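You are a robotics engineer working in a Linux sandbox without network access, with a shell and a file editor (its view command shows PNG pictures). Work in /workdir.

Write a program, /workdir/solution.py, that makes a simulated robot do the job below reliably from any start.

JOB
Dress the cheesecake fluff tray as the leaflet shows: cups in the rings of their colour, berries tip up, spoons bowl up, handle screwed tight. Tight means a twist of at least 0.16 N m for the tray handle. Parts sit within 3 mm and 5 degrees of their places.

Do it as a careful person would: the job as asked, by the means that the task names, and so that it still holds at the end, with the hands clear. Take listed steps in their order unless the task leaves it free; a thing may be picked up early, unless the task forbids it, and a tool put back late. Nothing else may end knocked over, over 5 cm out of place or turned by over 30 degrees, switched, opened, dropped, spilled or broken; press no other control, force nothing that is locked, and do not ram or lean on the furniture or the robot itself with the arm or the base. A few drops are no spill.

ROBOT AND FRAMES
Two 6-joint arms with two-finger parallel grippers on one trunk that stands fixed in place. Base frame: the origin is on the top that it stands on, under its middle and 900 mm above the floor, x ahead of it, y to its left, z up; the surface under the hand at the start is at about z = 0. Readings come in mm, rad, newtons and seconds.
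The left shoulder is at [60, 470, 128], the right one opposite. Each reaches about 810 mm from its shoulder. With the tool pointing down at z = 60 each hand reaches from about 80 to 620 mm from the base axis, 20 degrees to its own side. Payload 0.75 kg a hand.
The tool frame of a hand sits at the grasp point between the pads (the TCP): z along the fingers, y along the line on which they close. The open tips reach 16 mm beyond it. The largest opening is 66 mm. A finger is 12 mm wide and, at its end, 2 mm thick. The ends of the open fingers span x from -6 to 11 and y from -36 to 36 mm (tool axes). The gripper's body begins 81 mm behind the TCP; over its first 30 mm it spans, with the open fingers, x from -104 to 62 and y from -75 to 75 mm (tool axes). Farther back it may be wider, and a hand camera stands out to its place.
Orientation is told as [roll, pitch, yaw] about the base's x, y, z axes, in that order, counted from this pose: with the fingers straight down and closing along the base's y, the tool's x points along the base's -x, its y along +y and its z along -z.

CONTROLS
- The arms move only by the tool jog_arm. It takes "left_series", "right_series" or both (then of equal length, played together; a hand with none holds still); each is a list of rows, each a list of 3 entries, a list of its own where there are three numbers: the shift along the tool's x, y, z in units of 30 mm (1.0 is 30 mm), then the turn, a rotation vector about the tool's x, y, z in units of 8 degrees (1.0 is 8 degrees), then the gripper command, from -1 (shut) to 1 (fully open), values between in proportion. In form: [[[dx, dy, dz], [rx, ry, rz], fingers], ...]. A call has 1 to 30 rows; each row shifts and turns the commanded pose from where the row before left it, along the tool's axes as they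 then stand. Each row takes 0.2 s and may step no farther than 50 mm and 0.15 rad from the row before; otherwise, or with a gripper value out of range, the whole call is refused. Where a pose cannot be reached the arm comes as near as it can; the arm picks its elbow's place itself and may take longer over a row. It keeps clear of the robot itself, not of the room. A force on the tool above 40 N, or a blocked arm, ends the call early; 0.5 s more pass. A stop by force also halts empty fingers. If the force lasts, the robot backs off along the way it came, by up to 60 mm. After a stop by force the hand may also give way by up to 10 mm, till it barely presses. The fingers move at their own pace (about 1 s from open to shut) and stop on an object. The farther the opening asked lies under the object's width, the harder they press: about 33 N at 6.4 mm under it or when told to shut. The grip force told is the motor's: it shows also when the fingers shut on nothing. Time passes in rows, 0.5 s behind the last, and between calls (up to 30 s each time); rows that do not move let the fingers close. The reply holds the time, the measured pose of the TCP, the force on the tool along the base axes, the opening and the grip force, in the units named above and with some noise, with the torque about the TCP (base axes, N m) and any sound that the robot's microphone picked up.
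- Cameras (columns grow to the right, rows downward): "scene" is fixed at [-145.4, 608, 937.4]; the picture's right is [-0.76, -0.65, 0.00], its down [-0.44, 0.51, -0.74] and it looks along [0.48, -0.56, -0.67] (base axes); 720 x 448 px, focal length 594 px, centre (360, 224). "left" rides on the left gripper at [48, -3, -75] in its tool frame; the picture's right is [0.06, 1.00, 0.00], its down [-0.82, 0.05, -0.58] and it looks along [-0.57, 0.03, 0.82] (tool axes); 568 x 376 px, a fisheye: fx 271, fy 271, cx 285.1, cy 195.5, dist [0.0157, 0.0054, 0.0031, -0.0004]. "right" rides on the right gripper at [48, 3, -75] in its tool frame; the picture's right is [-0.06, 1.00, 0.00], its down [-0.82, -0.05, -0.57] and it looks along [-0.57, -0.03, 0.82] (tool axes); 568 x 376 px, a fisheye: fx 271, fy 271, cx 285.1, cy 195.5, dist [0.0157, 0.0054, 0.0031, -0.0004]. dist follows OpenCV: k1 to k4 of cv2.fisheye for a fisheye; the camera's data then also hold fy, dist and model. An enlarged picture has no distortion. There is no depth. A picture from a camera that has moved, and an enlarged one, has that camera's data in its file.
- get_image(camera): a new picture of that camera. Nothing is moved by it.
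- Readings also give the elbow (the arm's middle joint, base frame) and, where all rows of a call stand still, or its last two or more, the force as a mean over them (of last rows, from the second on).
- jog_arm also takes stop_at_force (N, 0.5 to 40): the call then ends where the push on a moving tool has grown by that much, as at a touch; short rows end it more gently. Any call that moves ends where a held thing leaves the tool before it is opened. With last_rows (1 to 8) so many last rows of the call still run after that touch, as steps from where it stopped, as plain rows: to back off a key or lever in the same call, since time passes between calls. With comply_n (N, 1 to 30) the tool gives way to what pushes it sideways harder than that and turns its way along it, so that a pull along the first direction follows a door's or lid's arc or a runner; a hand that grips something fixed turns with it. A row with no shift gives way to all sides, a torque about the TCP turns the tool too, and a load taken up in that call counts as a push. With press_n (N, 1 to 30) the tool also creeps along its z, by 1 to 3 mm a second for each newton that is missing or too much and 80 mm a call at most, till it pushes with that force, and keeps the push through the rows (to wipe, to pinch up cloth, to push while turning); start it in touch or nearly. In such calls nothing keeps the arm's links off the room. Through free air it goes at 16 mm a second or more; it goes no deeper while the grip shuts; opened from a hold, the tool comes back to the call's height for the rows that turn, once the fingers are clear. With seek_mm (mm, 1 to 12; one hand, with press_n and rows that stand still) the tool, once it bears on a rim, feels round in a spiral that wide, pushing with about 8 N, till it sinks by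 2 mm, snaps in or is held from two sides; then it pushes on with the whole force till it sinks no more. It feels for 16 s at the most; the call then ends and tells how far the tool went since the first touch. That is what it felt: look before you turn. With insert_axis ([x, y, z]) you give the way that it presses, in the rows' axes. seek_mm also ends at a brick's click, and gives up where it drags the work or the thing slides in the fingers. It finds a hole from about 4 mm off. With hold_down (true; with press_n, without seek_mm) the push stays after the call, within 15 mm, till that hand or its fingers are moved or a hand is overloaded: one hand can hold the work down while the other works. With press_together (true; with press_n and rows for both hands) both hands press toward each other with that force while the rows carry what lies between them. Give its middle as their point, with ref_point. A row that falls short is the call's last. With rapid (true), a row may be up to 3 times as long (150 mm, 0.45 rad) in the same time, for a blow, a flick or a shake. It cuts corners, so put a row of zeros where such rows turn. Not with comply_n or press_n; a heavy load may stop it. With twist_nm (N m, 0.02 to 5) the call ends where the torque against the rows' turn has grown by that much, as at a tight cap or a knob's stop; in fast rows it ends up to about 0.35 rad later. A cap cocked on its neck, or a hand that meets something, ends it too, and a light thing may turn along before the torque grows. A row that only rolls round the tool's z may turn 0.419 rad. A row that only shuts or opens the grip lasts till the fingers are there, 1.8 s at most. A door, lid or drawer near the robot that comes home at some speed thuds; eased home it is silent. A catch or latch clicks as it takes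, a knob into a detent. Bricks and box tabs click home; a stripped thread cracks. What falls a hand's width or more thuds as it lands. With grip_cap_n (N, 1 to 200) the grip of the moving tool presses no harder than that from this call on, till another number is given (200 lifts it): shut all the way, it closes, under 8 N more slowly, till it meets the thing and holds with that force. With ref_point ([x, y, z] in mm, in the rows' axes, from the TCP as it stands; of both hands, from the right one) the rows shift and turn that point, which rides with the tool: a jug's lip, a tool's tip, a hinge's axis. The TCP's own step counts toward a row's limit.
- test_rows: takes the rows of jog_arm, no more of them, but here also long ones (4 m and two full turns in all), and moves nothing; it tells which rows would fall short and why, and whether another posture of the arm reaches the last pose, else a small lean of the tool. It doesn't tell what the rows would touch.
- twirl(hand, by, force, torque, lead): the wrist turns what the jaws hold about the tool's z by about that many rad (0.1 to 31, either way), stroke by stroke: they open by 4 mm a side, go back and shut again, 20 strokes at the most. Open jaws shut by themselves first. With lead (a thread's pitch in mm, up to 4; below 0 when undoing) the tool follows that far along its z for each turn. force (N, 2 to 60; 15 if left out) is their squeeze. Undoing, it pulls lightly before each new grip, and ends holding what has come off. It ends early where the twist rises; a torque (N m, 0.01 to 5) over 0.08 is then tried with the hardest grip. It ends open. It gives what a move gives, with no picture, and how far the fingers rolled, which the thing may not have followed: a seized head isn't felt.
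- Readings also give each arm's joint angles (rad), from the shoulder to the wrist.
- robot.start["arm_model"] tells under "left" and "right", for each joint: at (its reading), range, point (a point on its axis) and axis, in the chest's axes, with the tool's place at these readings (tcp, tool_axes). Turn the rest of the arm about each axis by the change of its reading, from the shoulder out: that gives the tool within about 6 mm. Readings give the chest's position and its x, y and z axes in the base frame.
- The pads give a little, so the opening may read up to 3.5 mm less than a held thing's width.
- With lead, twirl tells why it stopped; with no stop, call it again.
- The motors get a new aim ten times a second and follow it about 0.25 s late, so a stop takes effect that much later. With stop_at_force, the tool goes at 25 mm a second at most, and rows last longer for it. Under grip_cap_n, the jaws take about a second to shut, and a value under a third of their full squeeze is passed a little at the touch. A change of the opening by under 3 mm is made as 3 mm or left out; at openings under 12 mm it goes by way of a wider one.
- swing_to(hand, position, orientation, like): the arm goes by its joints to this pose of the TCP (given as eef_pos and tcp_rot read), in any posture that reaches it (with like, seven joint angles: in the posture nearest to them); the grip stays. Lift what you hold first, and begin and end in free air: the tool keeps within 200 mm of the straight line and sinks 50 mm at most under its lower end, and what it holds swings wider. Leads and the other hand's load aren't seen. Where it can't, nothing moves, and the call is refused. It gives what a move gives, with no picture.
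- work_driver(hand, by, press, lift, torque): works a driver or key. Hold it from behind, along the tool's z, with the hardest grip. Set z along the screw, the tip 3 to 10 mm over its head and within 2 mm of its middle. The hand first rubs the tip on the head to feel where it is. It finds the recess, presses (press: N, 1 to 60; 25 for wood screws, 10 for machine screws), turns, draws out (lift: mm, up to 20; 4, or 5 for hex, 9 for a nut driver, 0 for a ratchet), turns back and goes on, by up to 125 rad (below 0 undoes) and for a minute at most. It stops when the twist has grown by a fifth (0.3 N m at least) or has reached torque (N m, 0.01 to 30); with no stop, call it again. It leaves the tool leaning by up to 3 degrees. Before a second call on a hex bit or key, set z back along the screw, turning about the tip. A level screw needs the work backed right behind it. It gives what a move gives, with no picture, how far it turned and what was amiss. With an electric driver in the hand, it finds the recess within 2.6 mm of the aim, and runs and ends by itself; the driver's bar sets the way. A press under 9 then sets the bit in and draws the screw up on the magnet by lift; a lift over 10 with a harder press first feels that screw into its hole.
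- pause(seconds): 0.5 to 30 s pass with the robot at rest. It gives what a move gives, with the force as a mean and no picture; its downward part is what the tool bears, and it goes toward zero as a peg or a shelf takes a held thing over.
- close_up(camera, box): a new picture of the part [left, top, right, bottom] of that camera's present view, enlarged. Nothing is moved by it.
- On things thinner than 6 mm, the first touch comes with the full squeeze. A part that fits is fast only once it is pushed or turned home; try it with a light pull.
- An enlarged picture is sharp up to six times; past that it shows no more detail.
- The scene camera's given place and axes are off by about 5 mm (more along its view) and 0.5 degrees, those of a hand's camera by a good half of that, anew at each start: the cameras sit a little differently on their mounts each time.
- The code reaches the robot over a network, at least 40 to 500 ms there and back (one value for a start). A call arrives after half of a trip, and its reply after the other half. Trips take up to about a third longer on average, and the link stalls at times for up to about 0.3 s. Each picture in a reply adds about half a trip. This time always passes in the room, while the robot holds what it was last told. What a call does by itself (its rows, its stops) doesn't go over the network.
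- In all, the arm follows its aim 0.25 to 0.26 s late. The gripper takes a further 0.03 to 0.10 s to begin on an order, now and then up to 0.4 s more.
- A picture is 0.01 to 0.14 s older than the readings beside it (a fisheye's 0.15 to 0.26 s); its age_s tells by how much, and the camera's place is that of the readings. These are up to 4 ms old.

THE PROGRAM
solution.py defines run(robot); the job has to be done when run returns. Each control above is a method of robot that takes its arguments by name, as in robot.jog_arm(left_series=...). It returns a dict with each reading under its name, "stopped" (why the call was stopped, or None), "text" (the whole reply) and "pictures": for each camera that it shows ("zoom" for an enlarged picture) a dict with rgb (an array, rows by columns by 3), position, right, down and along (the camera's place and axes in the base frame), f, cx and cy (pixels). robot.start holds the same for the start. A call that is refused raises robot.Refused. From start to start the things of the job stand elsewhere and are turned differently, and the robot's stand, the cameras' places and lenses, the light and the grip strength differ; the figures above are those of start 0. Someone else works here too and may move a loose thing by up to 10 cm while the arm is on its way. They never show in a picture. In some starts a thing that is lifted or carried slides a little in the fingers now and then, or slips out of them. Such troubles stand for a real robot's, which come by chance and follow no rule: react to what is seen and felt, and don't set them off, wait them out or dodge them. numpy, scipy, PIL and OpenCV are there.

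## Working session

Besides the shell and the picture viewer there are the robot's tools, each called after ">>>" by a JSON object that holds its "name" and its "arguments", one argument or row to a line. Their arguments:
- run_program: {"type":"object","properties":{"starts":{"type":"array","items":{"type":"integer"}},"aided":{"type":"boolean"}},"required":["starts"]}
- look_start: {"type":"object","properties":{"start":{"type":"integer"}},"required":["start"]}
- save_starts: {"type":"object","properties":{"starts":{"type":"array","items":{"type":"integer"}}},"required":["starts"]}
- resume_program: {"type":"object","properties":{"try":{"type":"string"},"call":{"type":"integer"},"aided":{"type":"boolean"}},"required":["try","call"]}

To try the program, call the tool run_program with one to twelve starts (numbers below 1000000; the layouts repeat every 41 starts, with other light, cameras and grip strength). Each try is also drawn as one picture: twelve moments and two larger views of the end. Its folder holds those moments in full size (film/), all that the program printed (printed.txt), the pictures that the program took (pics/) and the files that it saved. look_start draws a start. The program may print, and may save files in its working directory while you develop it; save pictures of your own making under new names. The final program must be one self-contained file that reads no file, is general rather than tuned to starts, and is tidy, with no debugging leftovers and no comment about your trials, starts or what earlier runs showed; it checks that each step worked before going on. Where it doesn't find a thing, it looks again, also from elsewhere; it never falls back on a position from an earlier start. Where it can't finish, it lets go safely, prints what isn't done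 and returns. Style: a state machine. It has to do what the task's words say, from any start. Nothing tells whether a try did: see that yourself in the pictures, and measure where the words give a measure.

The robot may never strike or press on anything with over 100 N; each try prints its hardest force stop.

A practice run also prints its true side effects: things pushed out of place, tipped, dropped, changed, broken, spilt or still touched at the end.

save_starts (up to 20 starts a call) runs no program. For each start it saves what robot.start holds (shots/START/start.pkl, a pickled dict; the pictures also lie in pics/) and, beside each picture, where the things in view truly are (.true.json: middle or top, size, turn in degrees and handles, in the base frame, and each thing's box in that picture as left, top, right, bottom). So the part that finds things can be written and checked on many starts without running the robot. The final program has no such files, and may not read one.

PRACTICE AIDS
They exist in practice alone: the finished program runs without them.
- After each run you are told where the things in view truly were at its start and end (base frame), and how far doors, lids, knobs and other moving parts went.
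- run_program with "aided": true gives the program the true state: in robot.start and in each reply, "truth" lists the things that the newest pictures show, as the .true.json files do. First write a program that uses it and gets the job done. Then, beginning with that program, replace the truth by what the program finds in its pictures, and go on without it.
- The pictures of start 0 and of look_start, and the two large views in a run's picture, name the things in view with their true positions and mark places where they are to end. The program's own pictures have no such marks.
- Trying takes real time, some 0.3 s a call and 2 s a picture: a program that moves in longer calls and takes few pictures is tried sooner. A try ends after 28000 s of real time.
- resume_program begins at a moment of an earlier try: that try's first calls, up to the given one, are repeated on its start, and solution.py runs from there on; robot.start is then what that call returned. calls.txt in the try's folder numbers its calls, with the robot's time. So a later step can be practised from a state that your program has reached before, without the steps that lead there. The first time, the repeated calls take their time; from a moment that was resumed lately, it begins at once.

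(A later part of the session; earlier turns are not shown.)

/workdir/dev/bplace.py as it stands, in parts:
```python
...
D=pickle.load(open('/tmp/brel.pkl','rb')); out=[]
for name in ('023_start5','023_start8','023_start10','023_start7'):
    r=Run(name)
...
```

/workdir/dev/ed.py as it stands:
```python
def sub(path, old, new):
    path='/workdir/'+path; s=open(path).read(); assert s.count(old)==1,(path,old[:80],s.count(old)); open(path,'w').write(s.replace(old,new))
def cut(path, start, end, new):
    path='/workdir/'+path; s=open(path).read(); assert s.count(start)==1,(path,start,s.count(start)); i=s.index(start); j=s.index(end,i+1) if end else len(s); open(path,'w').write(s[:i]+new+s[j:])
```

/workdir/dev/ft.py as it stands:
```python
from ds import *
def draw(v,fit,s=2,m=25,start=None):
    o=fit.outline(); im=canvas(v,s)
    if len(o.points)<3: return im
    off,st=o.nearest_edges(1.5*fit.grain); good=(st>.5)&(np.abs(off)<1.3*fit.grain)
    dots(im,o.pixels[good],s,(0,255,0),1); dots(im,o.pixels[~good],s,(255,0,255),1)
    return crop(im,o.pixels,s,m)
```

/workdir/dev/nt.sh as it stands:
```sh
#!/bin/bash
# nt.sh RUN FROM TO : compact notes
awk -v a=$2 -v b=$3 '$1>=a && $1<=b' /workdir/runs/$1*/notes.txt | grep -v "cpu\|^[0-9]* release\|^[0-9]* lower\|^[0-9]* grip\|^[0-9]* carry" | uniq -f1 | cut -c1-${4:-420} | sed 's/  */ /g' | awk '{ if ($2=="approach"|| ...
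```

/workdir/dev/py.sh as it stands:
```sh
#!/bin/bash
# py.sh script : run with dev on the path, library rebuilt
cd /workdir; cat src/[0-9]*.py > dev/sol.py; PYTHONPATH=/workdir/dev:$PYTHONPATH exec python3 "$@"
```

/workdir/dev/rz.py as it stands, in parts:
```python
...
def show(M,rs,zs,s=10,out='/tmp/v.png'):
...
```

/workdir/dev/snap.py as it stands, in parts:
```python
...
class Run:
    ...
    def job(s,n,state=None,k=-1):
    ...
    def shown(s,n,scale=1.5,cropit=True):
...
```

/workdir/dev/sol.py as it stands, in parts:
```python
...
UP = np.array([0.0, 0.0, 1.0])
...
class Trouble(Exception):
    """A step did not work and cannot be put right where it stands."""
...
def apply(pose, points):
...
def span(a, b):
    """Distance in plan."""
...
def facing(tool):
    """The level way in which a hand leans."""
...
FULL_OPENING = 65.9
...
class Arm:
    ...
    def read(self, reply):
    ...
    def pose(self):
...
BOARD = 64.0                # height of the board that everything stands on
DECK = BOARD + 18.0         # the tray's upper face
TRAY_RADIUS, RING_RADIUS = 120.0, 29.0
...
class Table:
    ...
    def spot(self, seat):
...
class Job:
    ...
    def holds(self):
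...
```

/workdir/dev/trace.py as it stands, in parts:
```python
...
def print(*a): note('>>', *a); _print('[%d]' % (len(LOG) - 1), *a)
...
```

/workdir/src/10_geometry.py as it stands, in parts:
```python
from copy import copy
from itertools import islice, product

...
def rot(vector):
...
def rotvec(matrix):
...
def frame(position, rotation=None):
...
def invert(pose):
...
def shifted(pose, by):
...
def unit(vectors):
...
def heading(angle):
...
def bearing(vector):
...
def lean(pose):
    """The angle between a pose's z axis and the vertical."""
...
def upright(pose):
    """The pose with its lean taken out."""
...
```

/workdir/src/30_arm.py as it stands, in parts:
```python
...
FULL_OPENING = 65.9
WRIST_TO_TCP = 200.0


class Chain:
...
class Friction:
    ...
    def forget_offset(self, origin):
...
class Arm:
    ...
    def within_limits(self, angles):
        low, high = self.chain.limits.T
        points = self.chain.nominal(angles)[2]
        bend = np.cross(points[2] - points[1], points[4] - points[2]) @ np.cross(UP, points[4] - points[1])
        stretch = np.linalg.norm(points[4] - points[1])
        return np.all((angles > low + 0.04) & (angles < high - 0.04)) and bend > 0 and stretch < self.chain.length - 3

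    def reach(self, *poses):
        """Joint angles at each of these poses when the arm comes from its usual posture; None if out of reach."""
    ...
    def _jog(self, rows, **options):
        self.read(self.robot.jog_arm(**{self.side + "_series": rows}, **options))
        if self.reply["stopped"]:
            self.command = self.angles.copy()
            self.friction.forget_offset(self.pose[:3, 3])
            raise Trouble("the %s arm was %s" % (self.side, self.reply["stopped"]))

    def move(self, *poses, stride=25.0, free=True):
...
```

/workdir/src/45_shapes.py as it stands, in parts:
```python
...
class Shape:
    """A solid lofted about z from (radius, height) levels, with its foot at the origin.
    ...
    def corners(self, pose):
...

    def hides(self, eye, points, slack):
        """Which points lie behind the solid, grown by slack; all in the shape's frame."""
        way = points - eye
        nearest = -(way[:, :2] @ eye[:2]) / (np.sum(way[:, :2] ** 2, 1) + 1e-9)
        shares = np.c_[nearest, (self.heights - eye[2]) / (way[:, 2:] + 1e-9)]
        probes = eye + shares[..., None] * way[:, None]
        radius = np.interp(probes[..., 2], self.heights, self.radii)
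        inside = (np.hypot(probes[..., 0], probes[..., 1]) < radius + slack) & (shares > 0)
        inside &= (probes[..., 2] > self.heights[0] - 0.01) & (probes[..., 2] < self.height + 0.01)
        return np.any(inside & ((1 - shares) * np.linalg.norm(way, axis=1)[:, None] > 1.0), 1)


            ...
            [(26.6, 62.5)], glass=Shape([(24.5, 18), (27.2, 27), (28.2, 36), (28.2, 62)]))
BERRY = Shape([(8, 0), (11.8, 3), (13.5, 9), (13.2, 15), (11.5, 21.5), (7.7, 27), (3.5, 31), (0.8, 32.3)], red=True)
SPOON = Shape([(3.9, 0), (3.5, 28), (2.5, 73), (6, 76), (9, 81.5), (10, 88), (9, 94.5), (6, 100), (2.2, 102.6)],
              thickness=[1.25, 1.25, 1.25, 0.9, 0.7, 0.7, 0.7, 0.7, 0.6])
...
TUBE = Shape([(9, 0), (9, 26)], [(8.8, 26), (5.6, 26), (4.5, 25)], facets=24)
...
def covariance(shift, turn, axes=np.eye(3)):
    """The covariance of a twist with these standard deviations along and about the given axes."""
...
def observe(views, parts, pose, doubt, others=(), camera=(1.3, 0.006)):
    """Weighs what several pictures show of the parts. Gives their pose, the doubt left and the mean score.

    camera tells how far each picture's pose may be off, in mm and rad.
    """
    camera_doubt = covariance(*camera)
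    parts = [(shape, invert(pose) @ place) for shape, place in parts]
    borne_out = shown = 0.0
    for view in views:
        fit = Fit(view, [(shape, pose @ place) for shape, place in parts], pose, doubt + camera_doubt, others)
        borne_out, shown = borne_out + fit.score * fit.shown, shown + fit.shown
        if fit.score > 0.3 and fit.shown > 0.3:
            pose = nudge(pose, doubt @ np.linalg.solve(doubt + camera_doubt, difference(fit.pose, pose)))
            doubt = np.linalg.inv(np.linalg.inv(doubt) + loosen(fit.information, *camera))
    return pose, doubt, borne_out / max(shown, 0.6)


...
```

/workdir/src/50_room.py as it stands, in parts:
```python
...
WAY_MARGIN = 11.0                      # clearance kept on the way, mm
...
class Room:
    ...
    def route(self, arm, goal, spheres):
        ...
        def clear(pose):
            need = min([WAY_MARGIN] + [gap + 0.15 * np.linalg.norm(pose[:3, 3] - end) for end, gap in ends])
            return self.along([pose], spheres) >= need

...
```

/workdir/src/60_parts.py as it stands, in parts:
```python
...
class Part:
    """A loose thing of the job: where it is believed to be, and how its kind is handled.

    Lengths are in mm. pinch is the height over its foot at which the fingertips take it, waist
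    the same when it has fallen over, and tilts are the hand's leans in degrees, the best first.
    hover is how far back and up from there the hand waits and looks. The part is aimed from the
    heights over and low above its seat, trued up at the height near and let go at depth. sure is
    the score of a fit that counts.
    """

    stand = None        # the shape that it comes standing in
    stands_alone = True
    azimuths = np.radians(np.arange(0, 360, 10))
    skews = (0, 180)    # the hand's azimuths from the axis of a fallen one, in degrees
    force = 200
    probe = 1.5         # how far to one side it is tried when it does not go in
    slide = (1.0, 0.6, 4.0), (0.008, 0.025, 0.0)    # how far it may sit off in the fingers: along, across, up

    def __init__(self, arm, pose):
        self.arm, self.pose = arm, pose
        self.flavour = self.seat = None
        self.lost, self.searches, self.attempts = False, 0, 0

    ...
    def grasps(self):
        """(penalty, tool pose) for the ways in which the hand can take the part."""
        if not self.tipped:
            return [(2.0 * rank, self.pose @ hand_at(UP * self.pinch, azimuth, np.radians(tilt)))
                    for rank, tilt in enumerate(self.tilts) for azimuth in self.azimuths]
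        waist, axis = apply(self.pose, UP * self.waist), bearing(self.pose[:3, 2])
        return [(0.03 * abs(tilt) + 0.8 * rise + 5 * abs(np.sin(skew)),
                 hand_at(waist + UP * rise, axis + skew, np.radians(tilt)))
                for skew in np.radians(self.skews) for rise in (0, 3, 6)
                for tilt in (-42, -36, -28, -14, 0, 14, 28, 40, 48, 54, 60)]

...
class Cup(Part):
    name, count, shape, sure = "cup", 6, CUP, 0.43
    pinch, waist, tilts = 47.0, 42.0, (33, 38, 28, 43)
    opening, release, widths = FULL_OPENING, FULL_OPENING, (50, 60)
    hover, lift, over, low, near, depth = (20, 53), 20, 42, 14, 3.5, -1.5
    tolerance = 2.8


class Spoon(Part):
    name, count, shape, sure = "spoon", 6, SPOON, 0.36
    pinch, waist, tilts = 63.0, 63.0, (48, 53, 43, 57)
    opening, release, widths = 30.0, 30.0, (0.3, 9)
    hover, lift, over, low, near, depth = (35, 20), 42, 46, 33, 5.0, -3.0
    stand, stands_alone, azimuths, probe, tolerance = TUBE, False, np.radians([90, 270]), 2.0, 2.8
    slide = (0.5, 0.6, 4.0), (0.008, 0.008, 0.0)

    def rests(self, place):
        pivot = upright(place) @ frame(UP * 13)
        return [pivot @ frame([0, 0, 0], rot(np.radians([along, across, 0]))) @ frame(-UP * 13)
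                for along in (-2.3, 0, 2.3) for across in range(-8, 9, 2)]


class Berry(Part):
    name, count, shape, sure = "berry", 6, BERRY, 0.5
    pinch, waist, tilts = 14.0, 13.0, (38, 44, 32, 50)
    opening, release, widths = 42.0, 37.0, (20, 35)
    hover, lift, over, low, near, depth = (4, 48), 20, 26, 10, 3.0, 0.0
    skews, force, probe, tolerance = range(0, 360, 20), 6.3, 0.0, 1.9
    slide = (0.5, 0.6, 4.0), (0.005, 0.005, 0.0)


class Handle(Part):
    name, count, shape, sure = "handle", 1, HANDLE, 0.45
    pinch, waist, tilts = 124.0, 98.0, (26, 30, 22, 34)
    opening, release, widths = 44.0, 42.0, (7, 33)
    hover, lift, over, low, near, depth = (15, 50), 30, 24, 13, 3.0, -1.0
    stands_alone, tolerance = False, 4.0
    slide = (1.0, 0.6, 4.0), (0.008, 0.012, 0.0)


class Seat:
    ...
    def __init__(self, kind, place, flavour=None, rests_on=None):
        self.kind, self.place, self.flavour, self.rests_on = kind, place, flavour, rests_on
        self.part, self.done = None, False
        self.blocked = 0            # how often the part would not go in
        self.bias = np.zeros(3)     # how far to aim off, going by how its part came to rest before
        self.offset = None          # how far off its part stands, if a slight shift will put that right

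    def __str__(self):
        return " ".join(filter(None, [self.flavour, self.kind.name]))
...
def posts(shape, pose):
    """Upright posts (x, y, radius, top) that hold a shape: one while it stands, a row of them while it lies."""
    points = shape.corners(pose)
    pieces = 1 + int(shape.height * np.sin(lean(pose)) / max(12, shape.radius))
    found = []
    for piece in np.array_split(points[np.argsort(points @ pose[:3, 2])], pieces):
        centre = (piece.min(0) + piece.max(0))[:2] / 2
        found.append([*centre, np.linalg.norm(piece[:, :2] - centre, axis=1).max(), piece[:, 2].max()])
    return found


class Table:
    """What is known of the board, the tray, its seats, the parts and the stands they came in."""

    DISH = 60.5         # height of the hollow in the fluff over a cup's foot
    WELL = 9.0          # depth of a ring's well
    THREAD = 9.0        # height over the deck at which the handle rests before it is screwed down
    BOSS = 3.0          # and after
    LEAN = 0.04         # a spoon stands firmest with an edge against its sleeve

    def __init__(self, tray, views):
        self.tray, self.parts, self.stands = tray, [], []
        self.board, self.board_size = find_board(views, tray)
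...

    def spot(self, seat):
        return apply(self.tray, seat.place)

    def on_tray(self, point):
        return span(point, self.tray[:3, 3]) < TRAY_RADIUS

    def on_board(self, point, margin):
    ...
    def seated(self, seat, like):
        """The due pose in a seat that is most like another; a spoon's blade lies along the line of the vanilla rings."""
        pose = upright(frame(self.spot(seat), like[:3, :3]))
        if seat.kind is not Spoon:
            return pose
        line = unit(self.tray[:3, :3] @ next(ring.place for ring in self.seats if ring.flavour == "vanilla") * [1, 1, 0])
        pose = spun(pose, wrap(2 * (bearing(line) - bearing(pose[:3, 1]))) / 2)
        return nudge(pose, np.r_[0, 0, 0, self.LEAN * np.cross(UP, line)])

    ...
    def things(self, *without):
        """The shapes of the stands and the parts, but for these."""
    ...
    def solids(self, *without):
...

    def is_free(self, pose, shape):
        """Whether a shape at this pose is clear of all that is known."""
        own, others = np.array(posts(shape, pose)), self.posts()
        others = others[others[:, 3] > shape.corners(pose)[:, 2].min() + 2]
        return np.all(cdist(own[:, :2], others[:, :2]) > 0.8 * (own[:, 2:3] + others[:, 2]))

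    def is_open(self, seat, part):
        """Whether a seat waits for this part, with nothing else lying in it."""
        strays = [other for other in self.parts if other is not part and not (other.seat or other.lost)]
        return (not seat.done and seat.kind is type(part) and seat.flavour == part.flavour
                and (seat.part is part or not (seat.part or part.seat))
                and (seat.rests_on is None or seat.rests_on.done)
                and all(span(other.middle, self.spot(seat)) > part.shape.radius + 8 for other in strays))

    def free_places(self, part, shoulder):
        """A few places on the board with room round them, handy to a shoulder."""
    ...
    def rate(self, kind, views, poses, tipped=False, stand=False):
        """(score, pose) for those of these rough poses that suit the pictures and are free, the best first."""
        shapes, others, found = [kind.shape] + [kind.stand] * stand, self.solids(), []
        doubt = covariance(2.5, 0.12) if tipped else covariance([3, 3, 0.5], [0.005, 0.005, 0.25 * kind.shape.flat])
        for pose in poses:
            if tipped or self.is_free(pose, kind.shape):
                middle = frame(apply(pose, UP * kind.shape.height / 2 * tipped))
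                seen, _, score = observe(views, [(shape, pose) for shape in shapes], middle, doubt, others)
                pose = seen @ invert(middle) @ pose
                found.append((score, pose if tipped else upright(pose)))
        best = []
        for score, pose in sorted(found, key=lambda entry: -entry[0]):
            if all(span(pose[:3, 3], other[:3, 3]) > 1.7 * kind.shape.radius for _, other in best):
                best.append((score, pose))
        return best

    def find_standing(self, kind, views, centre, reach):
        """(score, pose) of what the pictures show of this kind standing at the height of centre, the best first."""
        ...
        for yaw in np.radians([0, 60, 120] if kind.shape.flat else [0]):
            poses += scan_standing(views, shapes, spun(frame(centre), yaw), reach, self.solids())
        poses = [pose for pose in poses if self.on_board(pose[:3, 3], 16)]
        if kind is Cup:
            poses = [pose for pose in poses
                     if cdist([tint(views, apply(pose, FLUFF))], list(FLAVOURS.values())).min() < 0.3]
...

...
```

```bash
cd /workdir && cat > dev/bseq2.py <<'E'
import sys; from snap import *
for name,n in [('023_start7',779),('023_start5',514),('023_start10',701),('023_start8',469),('023_start10',680),('023_start10',758),('023_start7',617)]:
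    r=Run(name); j=r.job(n,'release'); arm=j.part.arm; spot=j.table.spot(j.seat); f=facing(arm.pose)[:2]; M=np.array([f,[-f[1],f[0]]]); out=[]
    for k in range(n-7,n+3):
        R=r.log[k]['reply']; T=R.get('truth') or []
        if r.log[k]['name']!='jog_arm': continue
        arm.read(R); m=apply(arm.pose@j.held,UP*0)-j.goal[:3,3]
        b=[t for t in T if 'garnish' in t['name'] and span(t['centre'],spot)<14]; c=[t for t in T if 'cup' in t['name'] and span(t['centre'],spot)<14]
        if b and c: d=np.array(b[0]['centre'])-c[0]['centre']; out.append('%s/%d z%d bel%s%.0f'%(M@d[:2],b[0]['tilt'],d[2]-43,M@m[:2],m[2]))
    print(name[-2:],n,' | '.join(out[-6:]).replace('[ ','[').replace('  ',' '))
E
bash dev/py.sh dev/bseq2.py; bash dev/nt.sh 023_start7 755 785 200
```

```text
t7 779 [-3.5 -0.9]/21 z4 bel[-1.2 -0.8]3 | [-3.2 0.1]/21 z2 bel[-1.1 0.1]1 | [-3.2 0.1]/20 z3 bel[-0.7 -0.2]2 | [-2.2 -0.3]/18 z1 bel[0.1 -0.7]0 | [1.4 3.8]/0 z0 bel[-0.4 -0.3]-1 | [1.4 3.8]/0 z0 bel[-4. -1.]47
t5 514 [-1.9 0.7]/1 z9 bel[-0.1 0.9]9 | [-2.2 -0.2]/1 z9 bel[-0.6 -0.2]9 | [-2.2 -0.2]/1 z3 bel[-0.6 -0.1]3 | [-1.9 0.7]/1 z0 bel[-0.6 0.5]0 | [-1.9 0.7]/0 z0 bel[0. 0.7]-1 | [-1.9 0.7]/0 z0 bel[-3.6 0.6]47
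10 701 [0. 0.]/1 z9 bel[-0.3 -0.3]9 | [2.2 0.2]/1 z2 bel[1.4 -0.6]3 | [1.3 0.6]/1 z3 bel[0.5 0.2]3 | [0. 0.]/1 z0 bel[-0.1 -0.4]-0 | [0.4 0.9]/0 z0 bel[-0.2 -0.4]-0 | [0.4 0.9]/0 z0 bel[-3. -0.3]48
t8 469 [-0.6 0.8]/1 z5 bel[0.1 1.2]4 | [-0.6 0.8]/1 z5 bel[-0.2 1.1]3 | [-0.6 0.8]/1 z5 bel[-0.1 0.8]4 | [0. 0.]/1 z2 bel[0.7 0.3]1 | [0.6 -0.8]/0 z0 bel[1.4 -1.8]0 | [0.6 -0.8]/0 z0 bel[-3.3 -0.4]49
10 680 [-1.5 -1.6]/0 z5 bel[0.8 -0.9]5 | [-1.9 -0.7]/0 z5 bel[0.7 -0.7]5 | [-1.9 -0.7]/0 z5 bel[0.6 -0.6]5 | [-0.9 -0.4]/0 z0 bel[0.8 -0.3]-0 | [-1.9 -0.7]/0 z0 bel[0.9 0.1]-0 | [-1.9 -0.7]/0 z0 bel[-2.8 -1.4]50
10 758 [1. 0.1]/1 z10 bel[0. 0.]11 | [1. 0.1]/1 z3 bel[0.8 1.7]4 | [0. 0.]/1 z3 bel[-0.2 -0.1]4 | [-1. -0.1]/1 z1 bel[-0.2 -0.2]2 | [3. 0.2]/2 z0 bel[-0. -0.6]5 | [2. 0.1]/0 z0 bel[-3.2 -0.8]53
t7 617 [2.2 -0.3]/1 z9 bel[0.3 0.1]10 | [2.2 -0.3]/0 z9 bel[-0.1 -0.1]10 | [2.2 -0.3]/1 z2 bel[-0. -0.5]3 | [2.2 -0.3]/1 z1 bel[0. -0.6]2 | [2.2 -0.3]/0 z0 bel[0. -0.5]1 | [2.2 -0.3]/0 z0 bel[-3.8 -1.1]50
 | examine [313.6 -253.6 79. ] 3 -> (array([312.2, -253.4, 79.7]), 22, -173) | b [312.2 -253.4 79.7] true ([308, -256, 81], -34, 0)
760 approach berry [301.4 71.9 96.3] @1659 | b [309.2 85.9 94.4] true None
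760 approach berry [318.2 -252.7 64.7] @1659 |763f1 .95/1.00 [.3 -.4 -.2 0. .1 0 ] | b [312.5 -253.8 79.5] true ([308, -256, 81], -34, 0) | width 25.5 5.2 tilt 26.96 |770f1 .83/.76 [.4 .2 -.6 0 0. 0 ] |771f10 .51/.23 [.5 -2. .6 0 .2 0. ] |773f1 .73/.43 [.3 .1 -.1 0 0. 0 ] |774f10 .55/.20 [.8 -1.8 .5 -.1 .2 .4] | miss [.6 .3 .3 -.1 -.1 -.7] [.2, .6, 3.9]
781 check  |783f10 .56/.24 [-.3 -1. -.6 .2 .1 -.1] |783f1 .85/.73 [-4.6 -.1 .2 -.2 -.4 0. ] | judge be [262. 2.] .85 [-4.5 -.1 .1] .4 true (252, -1, 150, 0) | b [261.5 2.3 149.7] true ([252, -1, 150], -64, 0)
783 approach berry [301.4 71.9 96.3] @1698 | b [309.2 85.9 94.4] true None
783 inspect  |785f14 .76/.26 [.2 .2 .1 -.1 .1 -.1]
```

```bash
cd /workdir && cat > dev/drops.py <<'E'
from snap import *
import glob,os
for d in sorted(glob.glob('/workdir/runs/'+sys.argv[1]+'*')):
    r=Run(os.path.basename(d)); out=[]
    for n,e in enumerate(r.log):
        s=e['reply'].get('stopped')
        if s:
            m,x=[(m,x) for m,x,_ in r.snaps if m<n][-1]
            try: p=r.job(m,x).part; nm=p.name
            except Exception as ex: nm='?'
            out.append('%d %s %s: %s'%(n,x,nm,s[:45]))
    print(os.path.basename(d),out[:6])
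E
bash dev/py.sh dev/drops.py '02[123]' | cut -c1-420
```

```text
021_start0 []
022_start1 []
022_start2 []
022_start3 ['361 carry berry: stopped in row 16 (right hand): the held thin']
022_start4 ['440 grip berry: stopped in row 5 (right hand): the held thing']
023_start10 []
023_start2 ['108 carry cup: stopped in row 8 (left hand): the held thing ']
023_start5 ['676 carry handle: stopped in row 5 (right hand): the held thing', '699 carry handle: stopped in row 1 (right hand): the held thing']
023_start6 []
023_start7 ['561 carry berry: stopped in row 7 (right hand): the held thing', '936 grip handle: stopped in row 5 (right hand): the held thing']
023_start8 []
```

```bash
cd /workdir && rm -rf src_023 && cp -r src src_023 && cat > /tmp/e.py <<'E'
from ed import *
sub('src/30_arm.py','''        stretch = np.linalg.norm(points[4] - points[1])
        return np.all((angles > low + 0.04) & (angles < high - 0.04)) and bend > 0 and stretch < self.chain.length - 3
''','''        stretch = np.linalg.norm(points[4] - points[1])
        return (np.all((angles > low + 0.04) & (angles < high - 0.04)) and angles[4] > LEAST_WRIST_BEND
                and bend > 0 and stretch < self.chain.length - 3)
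''')
sub('src/30_arm.py','''WRIST_TO_TCP = 200.0
''','''WRIST_TO_TCP = 200.0
LEAST_WRIST_BEND = 0.33                # a straighter wrist cannot follow its rows
''')
sub('src/30_arm.py','''        if self.reply["stopped"]:
            self.command = self.angles.copy()
            self.friction.forget_offset(self.pose[:3, 3])
            raise Trouble("the %s arm was %s" % (self.side, self.reply["stopped"]))
''','''        if self.reply["stopped"] or "out of reach" in self.reply["text"]:
            self.command = self.angles.copy()
            self.friction.forget_offset(self.pose[:3, 3])
            raise Trouble("the %s arm was %s" % (self.side, self.reply["stopped"] or "short of its aim"))
''')
E
bash dev/py.sh /tmp/e.py; cat > dev/j5.py <<'E'
from snap import *
for name in ('023_start8','023_start10','023_start5','023_start7'):
    r=Run(name); S={}
    for n,e in enumerate(r.log):
        if e['name']=='jog_arm':
            side='left' if 'left_series' in e['args'] else 'right'; st=[x for m,x,_ in r.snaps if m<n][-1]
            S.setdefault(st,[]).append(e['reply'][side+'_joint angles'][5])
    print(name,{k:round(min(v),2) for k,v in S.items()})
r=Run('023_start2')
for n in range(183,190): 
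    e=r.log[n]; print(n,e['name'],len(e['args'].get('left_series',[])),np.array(e['reply']['left_eef_pos']),e['reply']['left_joint angles'],'out of reach' in e['reply']['text'])
E
bash dev/py.sh dev/j5.py
```

```text
023_start8 {'survey': 0.47, 'approach': 0.46, 'grip': 0.26, 'carry': 0.63, 'lower': 0.54, 'release': 0.55, 'inspect': 1.23, 'recover': 0.78, 'search': 1.2, 'let_go': 1.12, 'screw': 1.17, 'finish': 1.88}
023_start10 {'survey': 0.44, 'approach': 0.41, 'grip': 0.18, 'carry': 0.57, 'lower': 0.46, 'release': 0.46, 'inspect': 1.15, 'recover': 0.69, 'search': 1.19, 'let_go': 1.66, 'screw': 1.13, 'finish': 1.81}
023_start5 {'survey': 0.45, 'approach': 0.44, 'grip': 0.24, 'carry': 0.5, 'lower': 0.47, 'release': 0.47, 'inspect': 1.15, 'recover': 0.55, 'search': 1.18, 'let_go': 1.22, 'locate_tray': 1.72, 'screw': 1.14, 'finish': 1.81}
023_start7 {'survey': 0.48, 'approach': 0.48, 'grip': 0.29, 'carry': 0.64, 'lower': 0.53, 'release': 0.53, 'inspect': 1.23, 'recover': 0.62, 'search': 1.21, 'let_go': 1.14, 'screw': 1.29, 'finish': 1.87}
183 jog_arm 5 [244.6 180.6 125. ] [0.993, 0.051, 0.0, 1.862, 0.017, 1.299, -0.611] False
184 jog_arm 21 [348.3 315.4 148.6] [0.503, -0.504, 0.0, 2.635, -0.49, 0.038, 0.333] TrueTraceback (most recent call last):
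  File "/workdir/dev/j5.py", line 11, in <module>
    e=r.log[n]; print(n,e['name'],len(e['args'].get('left_series',[])),np.array(e['reply']['left_eef_pos']),e['reply']['left_joint angles'],'out of reach' in e['reply']['text'])
      ~~~~~^^^
IndexError: list index out of range
```

```bash
cd /workdir/dev && wc -l sl.py kv.py o1.py o2.py x[1-8]*.py t1.py t2.py tl.py rz.py lv.py f1.py f2.py | tr '\n' ' '; grep -l "plans\|best_goal" *.py; sed -n 1,60p $(grep -l "plans()" *.py | grep -v sol.py | head -1)
```

```text
   20 sl.py    11 kv.py   175 o1.py   214 o2.py    76 x1.py    11 x2.py    99 x3.py    94 x3b.py    42 x4.py    18 x5.py    23 x6.py    39 x7.py    16 x8.py    21 t1.py    11 t2.py    14 tl.py    25 rz.py    10 lv.py    13 f1.py    28 f2.py   960 total sol.py
```

```bash
cd /workdir && cat > /tmp/e.py <<'E'
from ed import *
sub('src/10_geometry.py','from copy import copy\n','from contextlib import suppress\nfrom copy import copy\n')
# shapes
sub('src/45_shapes.py','''BERRY = Shape([(8, 0), (11.8, 3), (13.5, 9), (13.2, 15), (11.5, 21.5), (7.7, 27), (3.5, 31), (0.8, 32.3)], red=True)''',
 '''BERRY = Shape([(8.4, 0), (11.8, 2.6), (13.5, 8.6), (13.2, 14.6), (11.5, 21.1), (7.7, 26.6), (3.5, 30.6), (0.8, 31.9)],
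              red=True)''')
sub('src/45_shapes.py','''    """Weighs what several pictures show of the parts. Gives their pose, the doubt left and the mean score.
''','''    """Weighs what several pictures show of the parts. Gives their pose, the mean score and the sum of shares shown.
''')
sub('src/45_shapes.py','return pose, doubt, borne_out / max(shown, 0.6)','return pose, borne_out / max(shown, 0.6), shown')
sub('src/45_shapes.py','''    def hides(self, eye, points, slack):''','''    def holds(self, points):
        """Which points, in the shape's frame, lie inside it."""
        radius = np.interp(points[:, 2], self.heights, self.radii, 0, 0)
        return np.hypot(points[:, 0], points[:, 1]) < radius

    def hides(self, eye, points, slack):''')
# room
sub('src/50_room.py','''            need = min([WAY_MARGIN] + [gap + 0.15 * np.linalg.norm(pose[:3, 3] - end) for end, gap in ends])
''','''            need = min([WAY_MARGIN] + [gap + np.linalg.norm((pose[:3, 3] - end) * [0.15, 0.15, 0.04])
                                       for end, gap in ends])
''')
# parts
P='src/60_parts.py'
sub(P,'''    Lengths are in mm. pinch is the height over its foot at which the fingertips take it, waist
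    the same when it has fallen over, and tilts are the hand's leans in degrees, the best first.
    hover is how far back and up from there the hand waits and looks. The part is aimed from the
    heights over and low above its seat, trued up at the height near and let go at depth. sure is
    the score of a fit that counts.
''','''    Lengths are in mm. pinch is the height over its foot at which the fingertips take it, waist
    the same when it has fallen over, and tilts are the hand's leans in degrees, the best first.
    openings are those of the fingers on their way in and out, the second for tight places. hover
    is how far back and up from the part the hand waits and looks. The part is aimed from the
    heights over and low above its seat, trued up at the height near and let go at depth. sure is
    the score of a fit that counts.
''')
sub(P,'''        self.arm, self.pose = arm, pose
        self.flavour = self.seat = None
''','''        self.arm, self.pose, self.opening = arm, pose, self.openings[0]
        self.flavour = self.seat = None
''')
sub(P,'''        waist, axis = apply(self.pose, UP * self.waist), bearing(self.pose[:3, 2])
''','''        waist, axis = apply(self.pose, UP * self.waist), bearing(self.pose[:3, 2])
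        skews = [skew for skew in np.radians(self.skews)
                 if np.ptp(self.shape.corners(self.pose) @ heading(axis + skew + np.pi / 2)) < self.opening - 5]
''')
sub(P,'for skew in np.radians(self.skews) for rise','for skew in skews for rise')
sub(P,'opening, release, widths = FULL_OPENING, FULL_OPENING, (50, 60)','openings, widths = (FULL_OPENING, 62.0), (50, 60)')
sub(P,'opening, release, widths = 30.0, 30.0, (0.3, 9)','openings, widths = (30.0, 25.5), (0.3, 9)')
sub(P,'opening, release, widths = 42.0, 37.0, (20, 35)','openings, widths = (40.0, 34.0), (20, 35)')
sub(P,'opening, release, widths = 44.0, 42.0, (7, 33)','openings, widths = (44.0, 38.0), (7, 33)')
sub(P,'np.radians([90, 270]), 2.0, 2.8','np.radians([90, 270]), 2.0, 2.0')
sub(P,'63.0, 63.0, (48, 53, 43, 57)','63.0, 63.0, (48, 53, 43, 57, 37, 31)')
sub(P,'14.0, 13.0, (38, 44, 32, 50)','14.0, 13.0, (24, 31, 38, 17, 44, 50)')
sub(P,'''        self.offset = None          # how far off its part stands, if a slight shift will put that right
''','''        self.offset = None          # how far off its part stands, if a slight shift will put that right
        self.put = None             # where the arm took the part to be as it let go, tray frame, and its grasp
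''')
sub(P,'''    """Upright posts (x, y, radius, top) that hold a shape: one while it stands, a row of them while it lies."""
    points = shape.corners(pose)
    pieces = 1 + int(shape.height * np.sin(lean(pose)) / max(12, shape.radius))
''','''    """Upright posts (x, y, radius, top) that hold a shape, each for one length of it."""
    points = shape.corners(pose)
    pieces = 4 if shape is BERRY else 1 + int(shape.height * np.sin(lean(pose)) / max(12, shape.radius))
''')
sub(P,'DISH = 60.5 ','DISH = 60.0 ')
sub(P,'''    def spot(self, seat):
        return apply(self.tray, seat.place)
''','''    def spot(self, seat):
        """Where a seat's part is to stand; a berry goes between the middles of its ring and of its cup."""
        spot, under = apply(self.tray, seat.place), seat.rests_on
        return spot + (under.part.pose[:3, 3] - spot) * [0.5, 0.5, 0] if under and under.done else spot
''')
sub(P,'''        line = unit(self.tray[:3, :3] @ next(ring.place for ring in self.seats if ring.flavour == "vanilla") * [1, 1, 0])
''','''        vanilla = next(ring for ring in self.seats if ring.flavour == "vanilla")
        line = unit(self.tray[:3, :3] @ vanilla.place * [1, 1, 0])
''')
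cut(P,'    def is_free(self, pose, shape):','    def is_open(','''    def is_free(self, pose, shape):
        """Whether a shape at this pose can be there, for all that is known."""
        core = apply(pose, (shape.mesh * [0.6, 0.6, 0.8] + UP * 0.1 * shape.height)[::2].reshape(-1, 3))
        under_tray = self.on_tray(core.mean(0)) and core[:, 2].min() < DECK - self.WELL - 2
        return not under_tray and not any(other.holds(apply(invert(place), core)).any()
                                          for other, place in self.things() if shape is not SPOON or other is not TUBE)

    def at_rest(self, shape, pose):
        """A pose that was seen, trued up if the shape stands or lies on something level."""
        pose = upright(pose) if lean(pose) < np.radians(30 if shape is BERRY else 4) else pose
        gaps = np.array([0.0, BOARD, DECK, DECK - self.WELL + self.DISH]) - shape.corners(pose)[:, 2].min()
        gap = gaps[np.abs(gaps).argmin()]
        return shifted(pose, UP * gap * (abs(gap) < 3.5))

''')
sub(P,'''            if tipped or self.is_free(pose, kind.shape):
                middle = frame(apply(pose, UP * kind.shape.height / 2 * tipped))
                seen, _, score = observe(views, [(shape, pose) for shape in shapes], middle, doubt, others)
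                pose = seen @ invert(middle) @ pose
                found.append((score, pose if tipped else upright(pose)))
''','''            if self.is_free(pose, kind.shape):
                middle = frame(apply(pose, UP * kind.shape.height / 2 * tipped))
                seen, score, _ = observe(views, [(shape, pose) for shape in shapes], middle, doubt, others)
                pose = seen @ invert(middle) @ pose
                found.append((score, pose if tipped else upright(pose)))
''')
sub(P,'''    def find_standing(self, kind, views, centre, reach):''','''    def leaning(self, part, views):
        """The pose of a flat part that stands in a stand, with the lean along its blade that the pictures show."""
        doubt = covariance(0.3, [0.03, 0.005, 0.0], part.pose[:3, :3])
        seen = observe(views, [(part.shape, part.pose)], part.pose, doubt, self.solids(part), (1.3, 0.003))[0]
        angle = np.clip(rotvec(part.pose[:3, :3].T @ seen[:3, :3])[0], -self.LEAN, self.LEAN)
        return part.pose @ frame([0, 0, 0], rot([angle, 0.0, 0.0]))

    def find_standing(self, kind, views, centre, reach):''')
sub(P,'''        poses = [pose for pose in poses if self.on_board(pose[:3, 3], 16)]
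''','''        poses = [pose for pose in poses if self.on_board(pose[:3, 3], 16)
                 and span(pose[:3, 3], self.tray[:3, 3]) > TRAY_RADIUS + 0.6 * kind.shape.radius]
''')
E
bash dev/py.sh /tmp/e.py; grep -n "release\b\|\.opening\|is_free\|observe(" src/6* src/7* | cut -c1-170
```

```text
src/60_parts.py:46:        self.arm, self.pose, self.opening = arm, pose, self.openings[0]
src/60_parts.py:71:                 if np.ptp(self.shape.corners(self.pose) @ heading(axis + skew + np.pi / 2)) < self.opening - 5]
src/60_parts.py:232:    def is_free(self, pose, shape):
src/60_parts.py:268:            if self.is_free(pose, kind.shape):
src/60_parts.py:270:                seen, score, _ = observe(views, [(shape, pose) for shape in shapes], middle, doubt, others)
src/60_parts.py:282:        seen = observe(views, [(part.shape, part.pose)], part.pose, doubt, self.solids(part), (1.3, 0.003))[0]
src/70_job.py:52:        spheres, load, other = hand_spheres(arm.opening), [], self.other(arm)
src/70_job.py:238:            takes = room.postures(arm, part.grasps(), part.opening, part.way_in)
src/70_job.py:277:        puts = room.postures(arm, [(penalty, goal @ grasp, goal) for penalty, goal in goals], part.release,
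src/70_job.py:288:            if abs(arm.opening - part.opening) > 2:
src/70_job.py:289:                arm.set_opening(part.opening)
src/70_job.py:302:        if Room(BOARD, self.table.posts(part)).along(way, hand_spheres(part.opening)) < -1:
src/70_job.py:363:        if not part.widths[0] < arm.opening < part.widths[1]:
src/70_job.py:371:            return self.release
src/70_job.py:376:        return self.held is not None and self.part.arm.opening > self.part.widths[0] / 2
src/70_job.py:444:        return self.release
src/70_job.py:446:    def release(self):
src/70_job.py:459:        arm.set_opening(part.release)
src/70_job.py:481:        pose, _, score = observe(views, [(part.shape, pose)], pose, covariance(shift, [turn, turn, 0]), others,
src/70_job.py:553:            if not 24 < arm.opening < part.widths[1]:
src/70_job.py:565:            arm.set_opening(part.release)
```

```bash
cd /workdir && cat > dev/scores.py <<'E'
import re,sys,glob,numpy as np
S={}
for d in sorted(glob.glob('/workdir/runs/'+sys.argv[1]+'*')):
    st=None
    for l in open(d+'/notes.txt'):
        w=l.split()
        if len(w)>1 and w[1] in('inspect','check'): st=w[1]
        m=re.match(r'(\d+) +judge (\w+) \[(.*?)\] (\S+) ',l)
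        if m: S.setdefault((st,m[2]),[]).append((float(m[4]),d[-2:],m[1]))
for k,v in sorted(S.items()): v.sort(); print(k,len(v),'median',v[len(v)//2][0],v[:7])
E
python3 dev/scores.py 023 | tr -d "'"
```

```text
(check, be) 45 median 0.9 [(0.01, t6, 1040), (0.01, t6, 849), (0.01, t6, 942), (0.01, t6, 999), (0.65, 10, 914), (0.78, t8, 606), (0.8, t5, 472)]
(check, cu) 33 median 0.6 [(0.47, 10, 78), (0.47, t6, 110), (0.52, 10, 190), (0.52, t2, 101), (0.53, t6, 172), (0.54, t2, 159), (0.54, t6, 135)]
(check, ha) 4 median 0.77 [(0.72, t7, 971), (0.73, 10, 1180), (0.77, t8, 711), (0.8, t5, 761)]
(check, sp) 39 median 0.58 [(0.36, 10, 402), (0.5, t6, 566), (0.5, t7, 288), (0.51, t7, 257), (0.52, t6, 682), (0.53, t6, 625), (0.53, t7, 227)]
(inspect, be) 93 median 0.88 [(0.76, 10, 787), (0.76, t8, 631), (0.8, t7, 897), (0.8, t8, 685), (0.81, t7, 808), (0.81, t8, 631), (0.81, t8, 813)]
(inspect, cu) 130 median 0.61 [(0.18, t6, 536), (0.49, t8, 685), (0.5, t8, 631), (0.52, 10, 1154), (0.52, 10, 787), (0.52, t6, 536), (0.52, t8, 685)]
(inspect, sp) 102 median 0.57 [(0.46, 10, 1073), (0.46, t8, 813), (0.47, 10, 1287), (0.47, t5, 589), (0.48, 10, 1154), (0.48, 10, 787), (0.48, t8, 685)]
```

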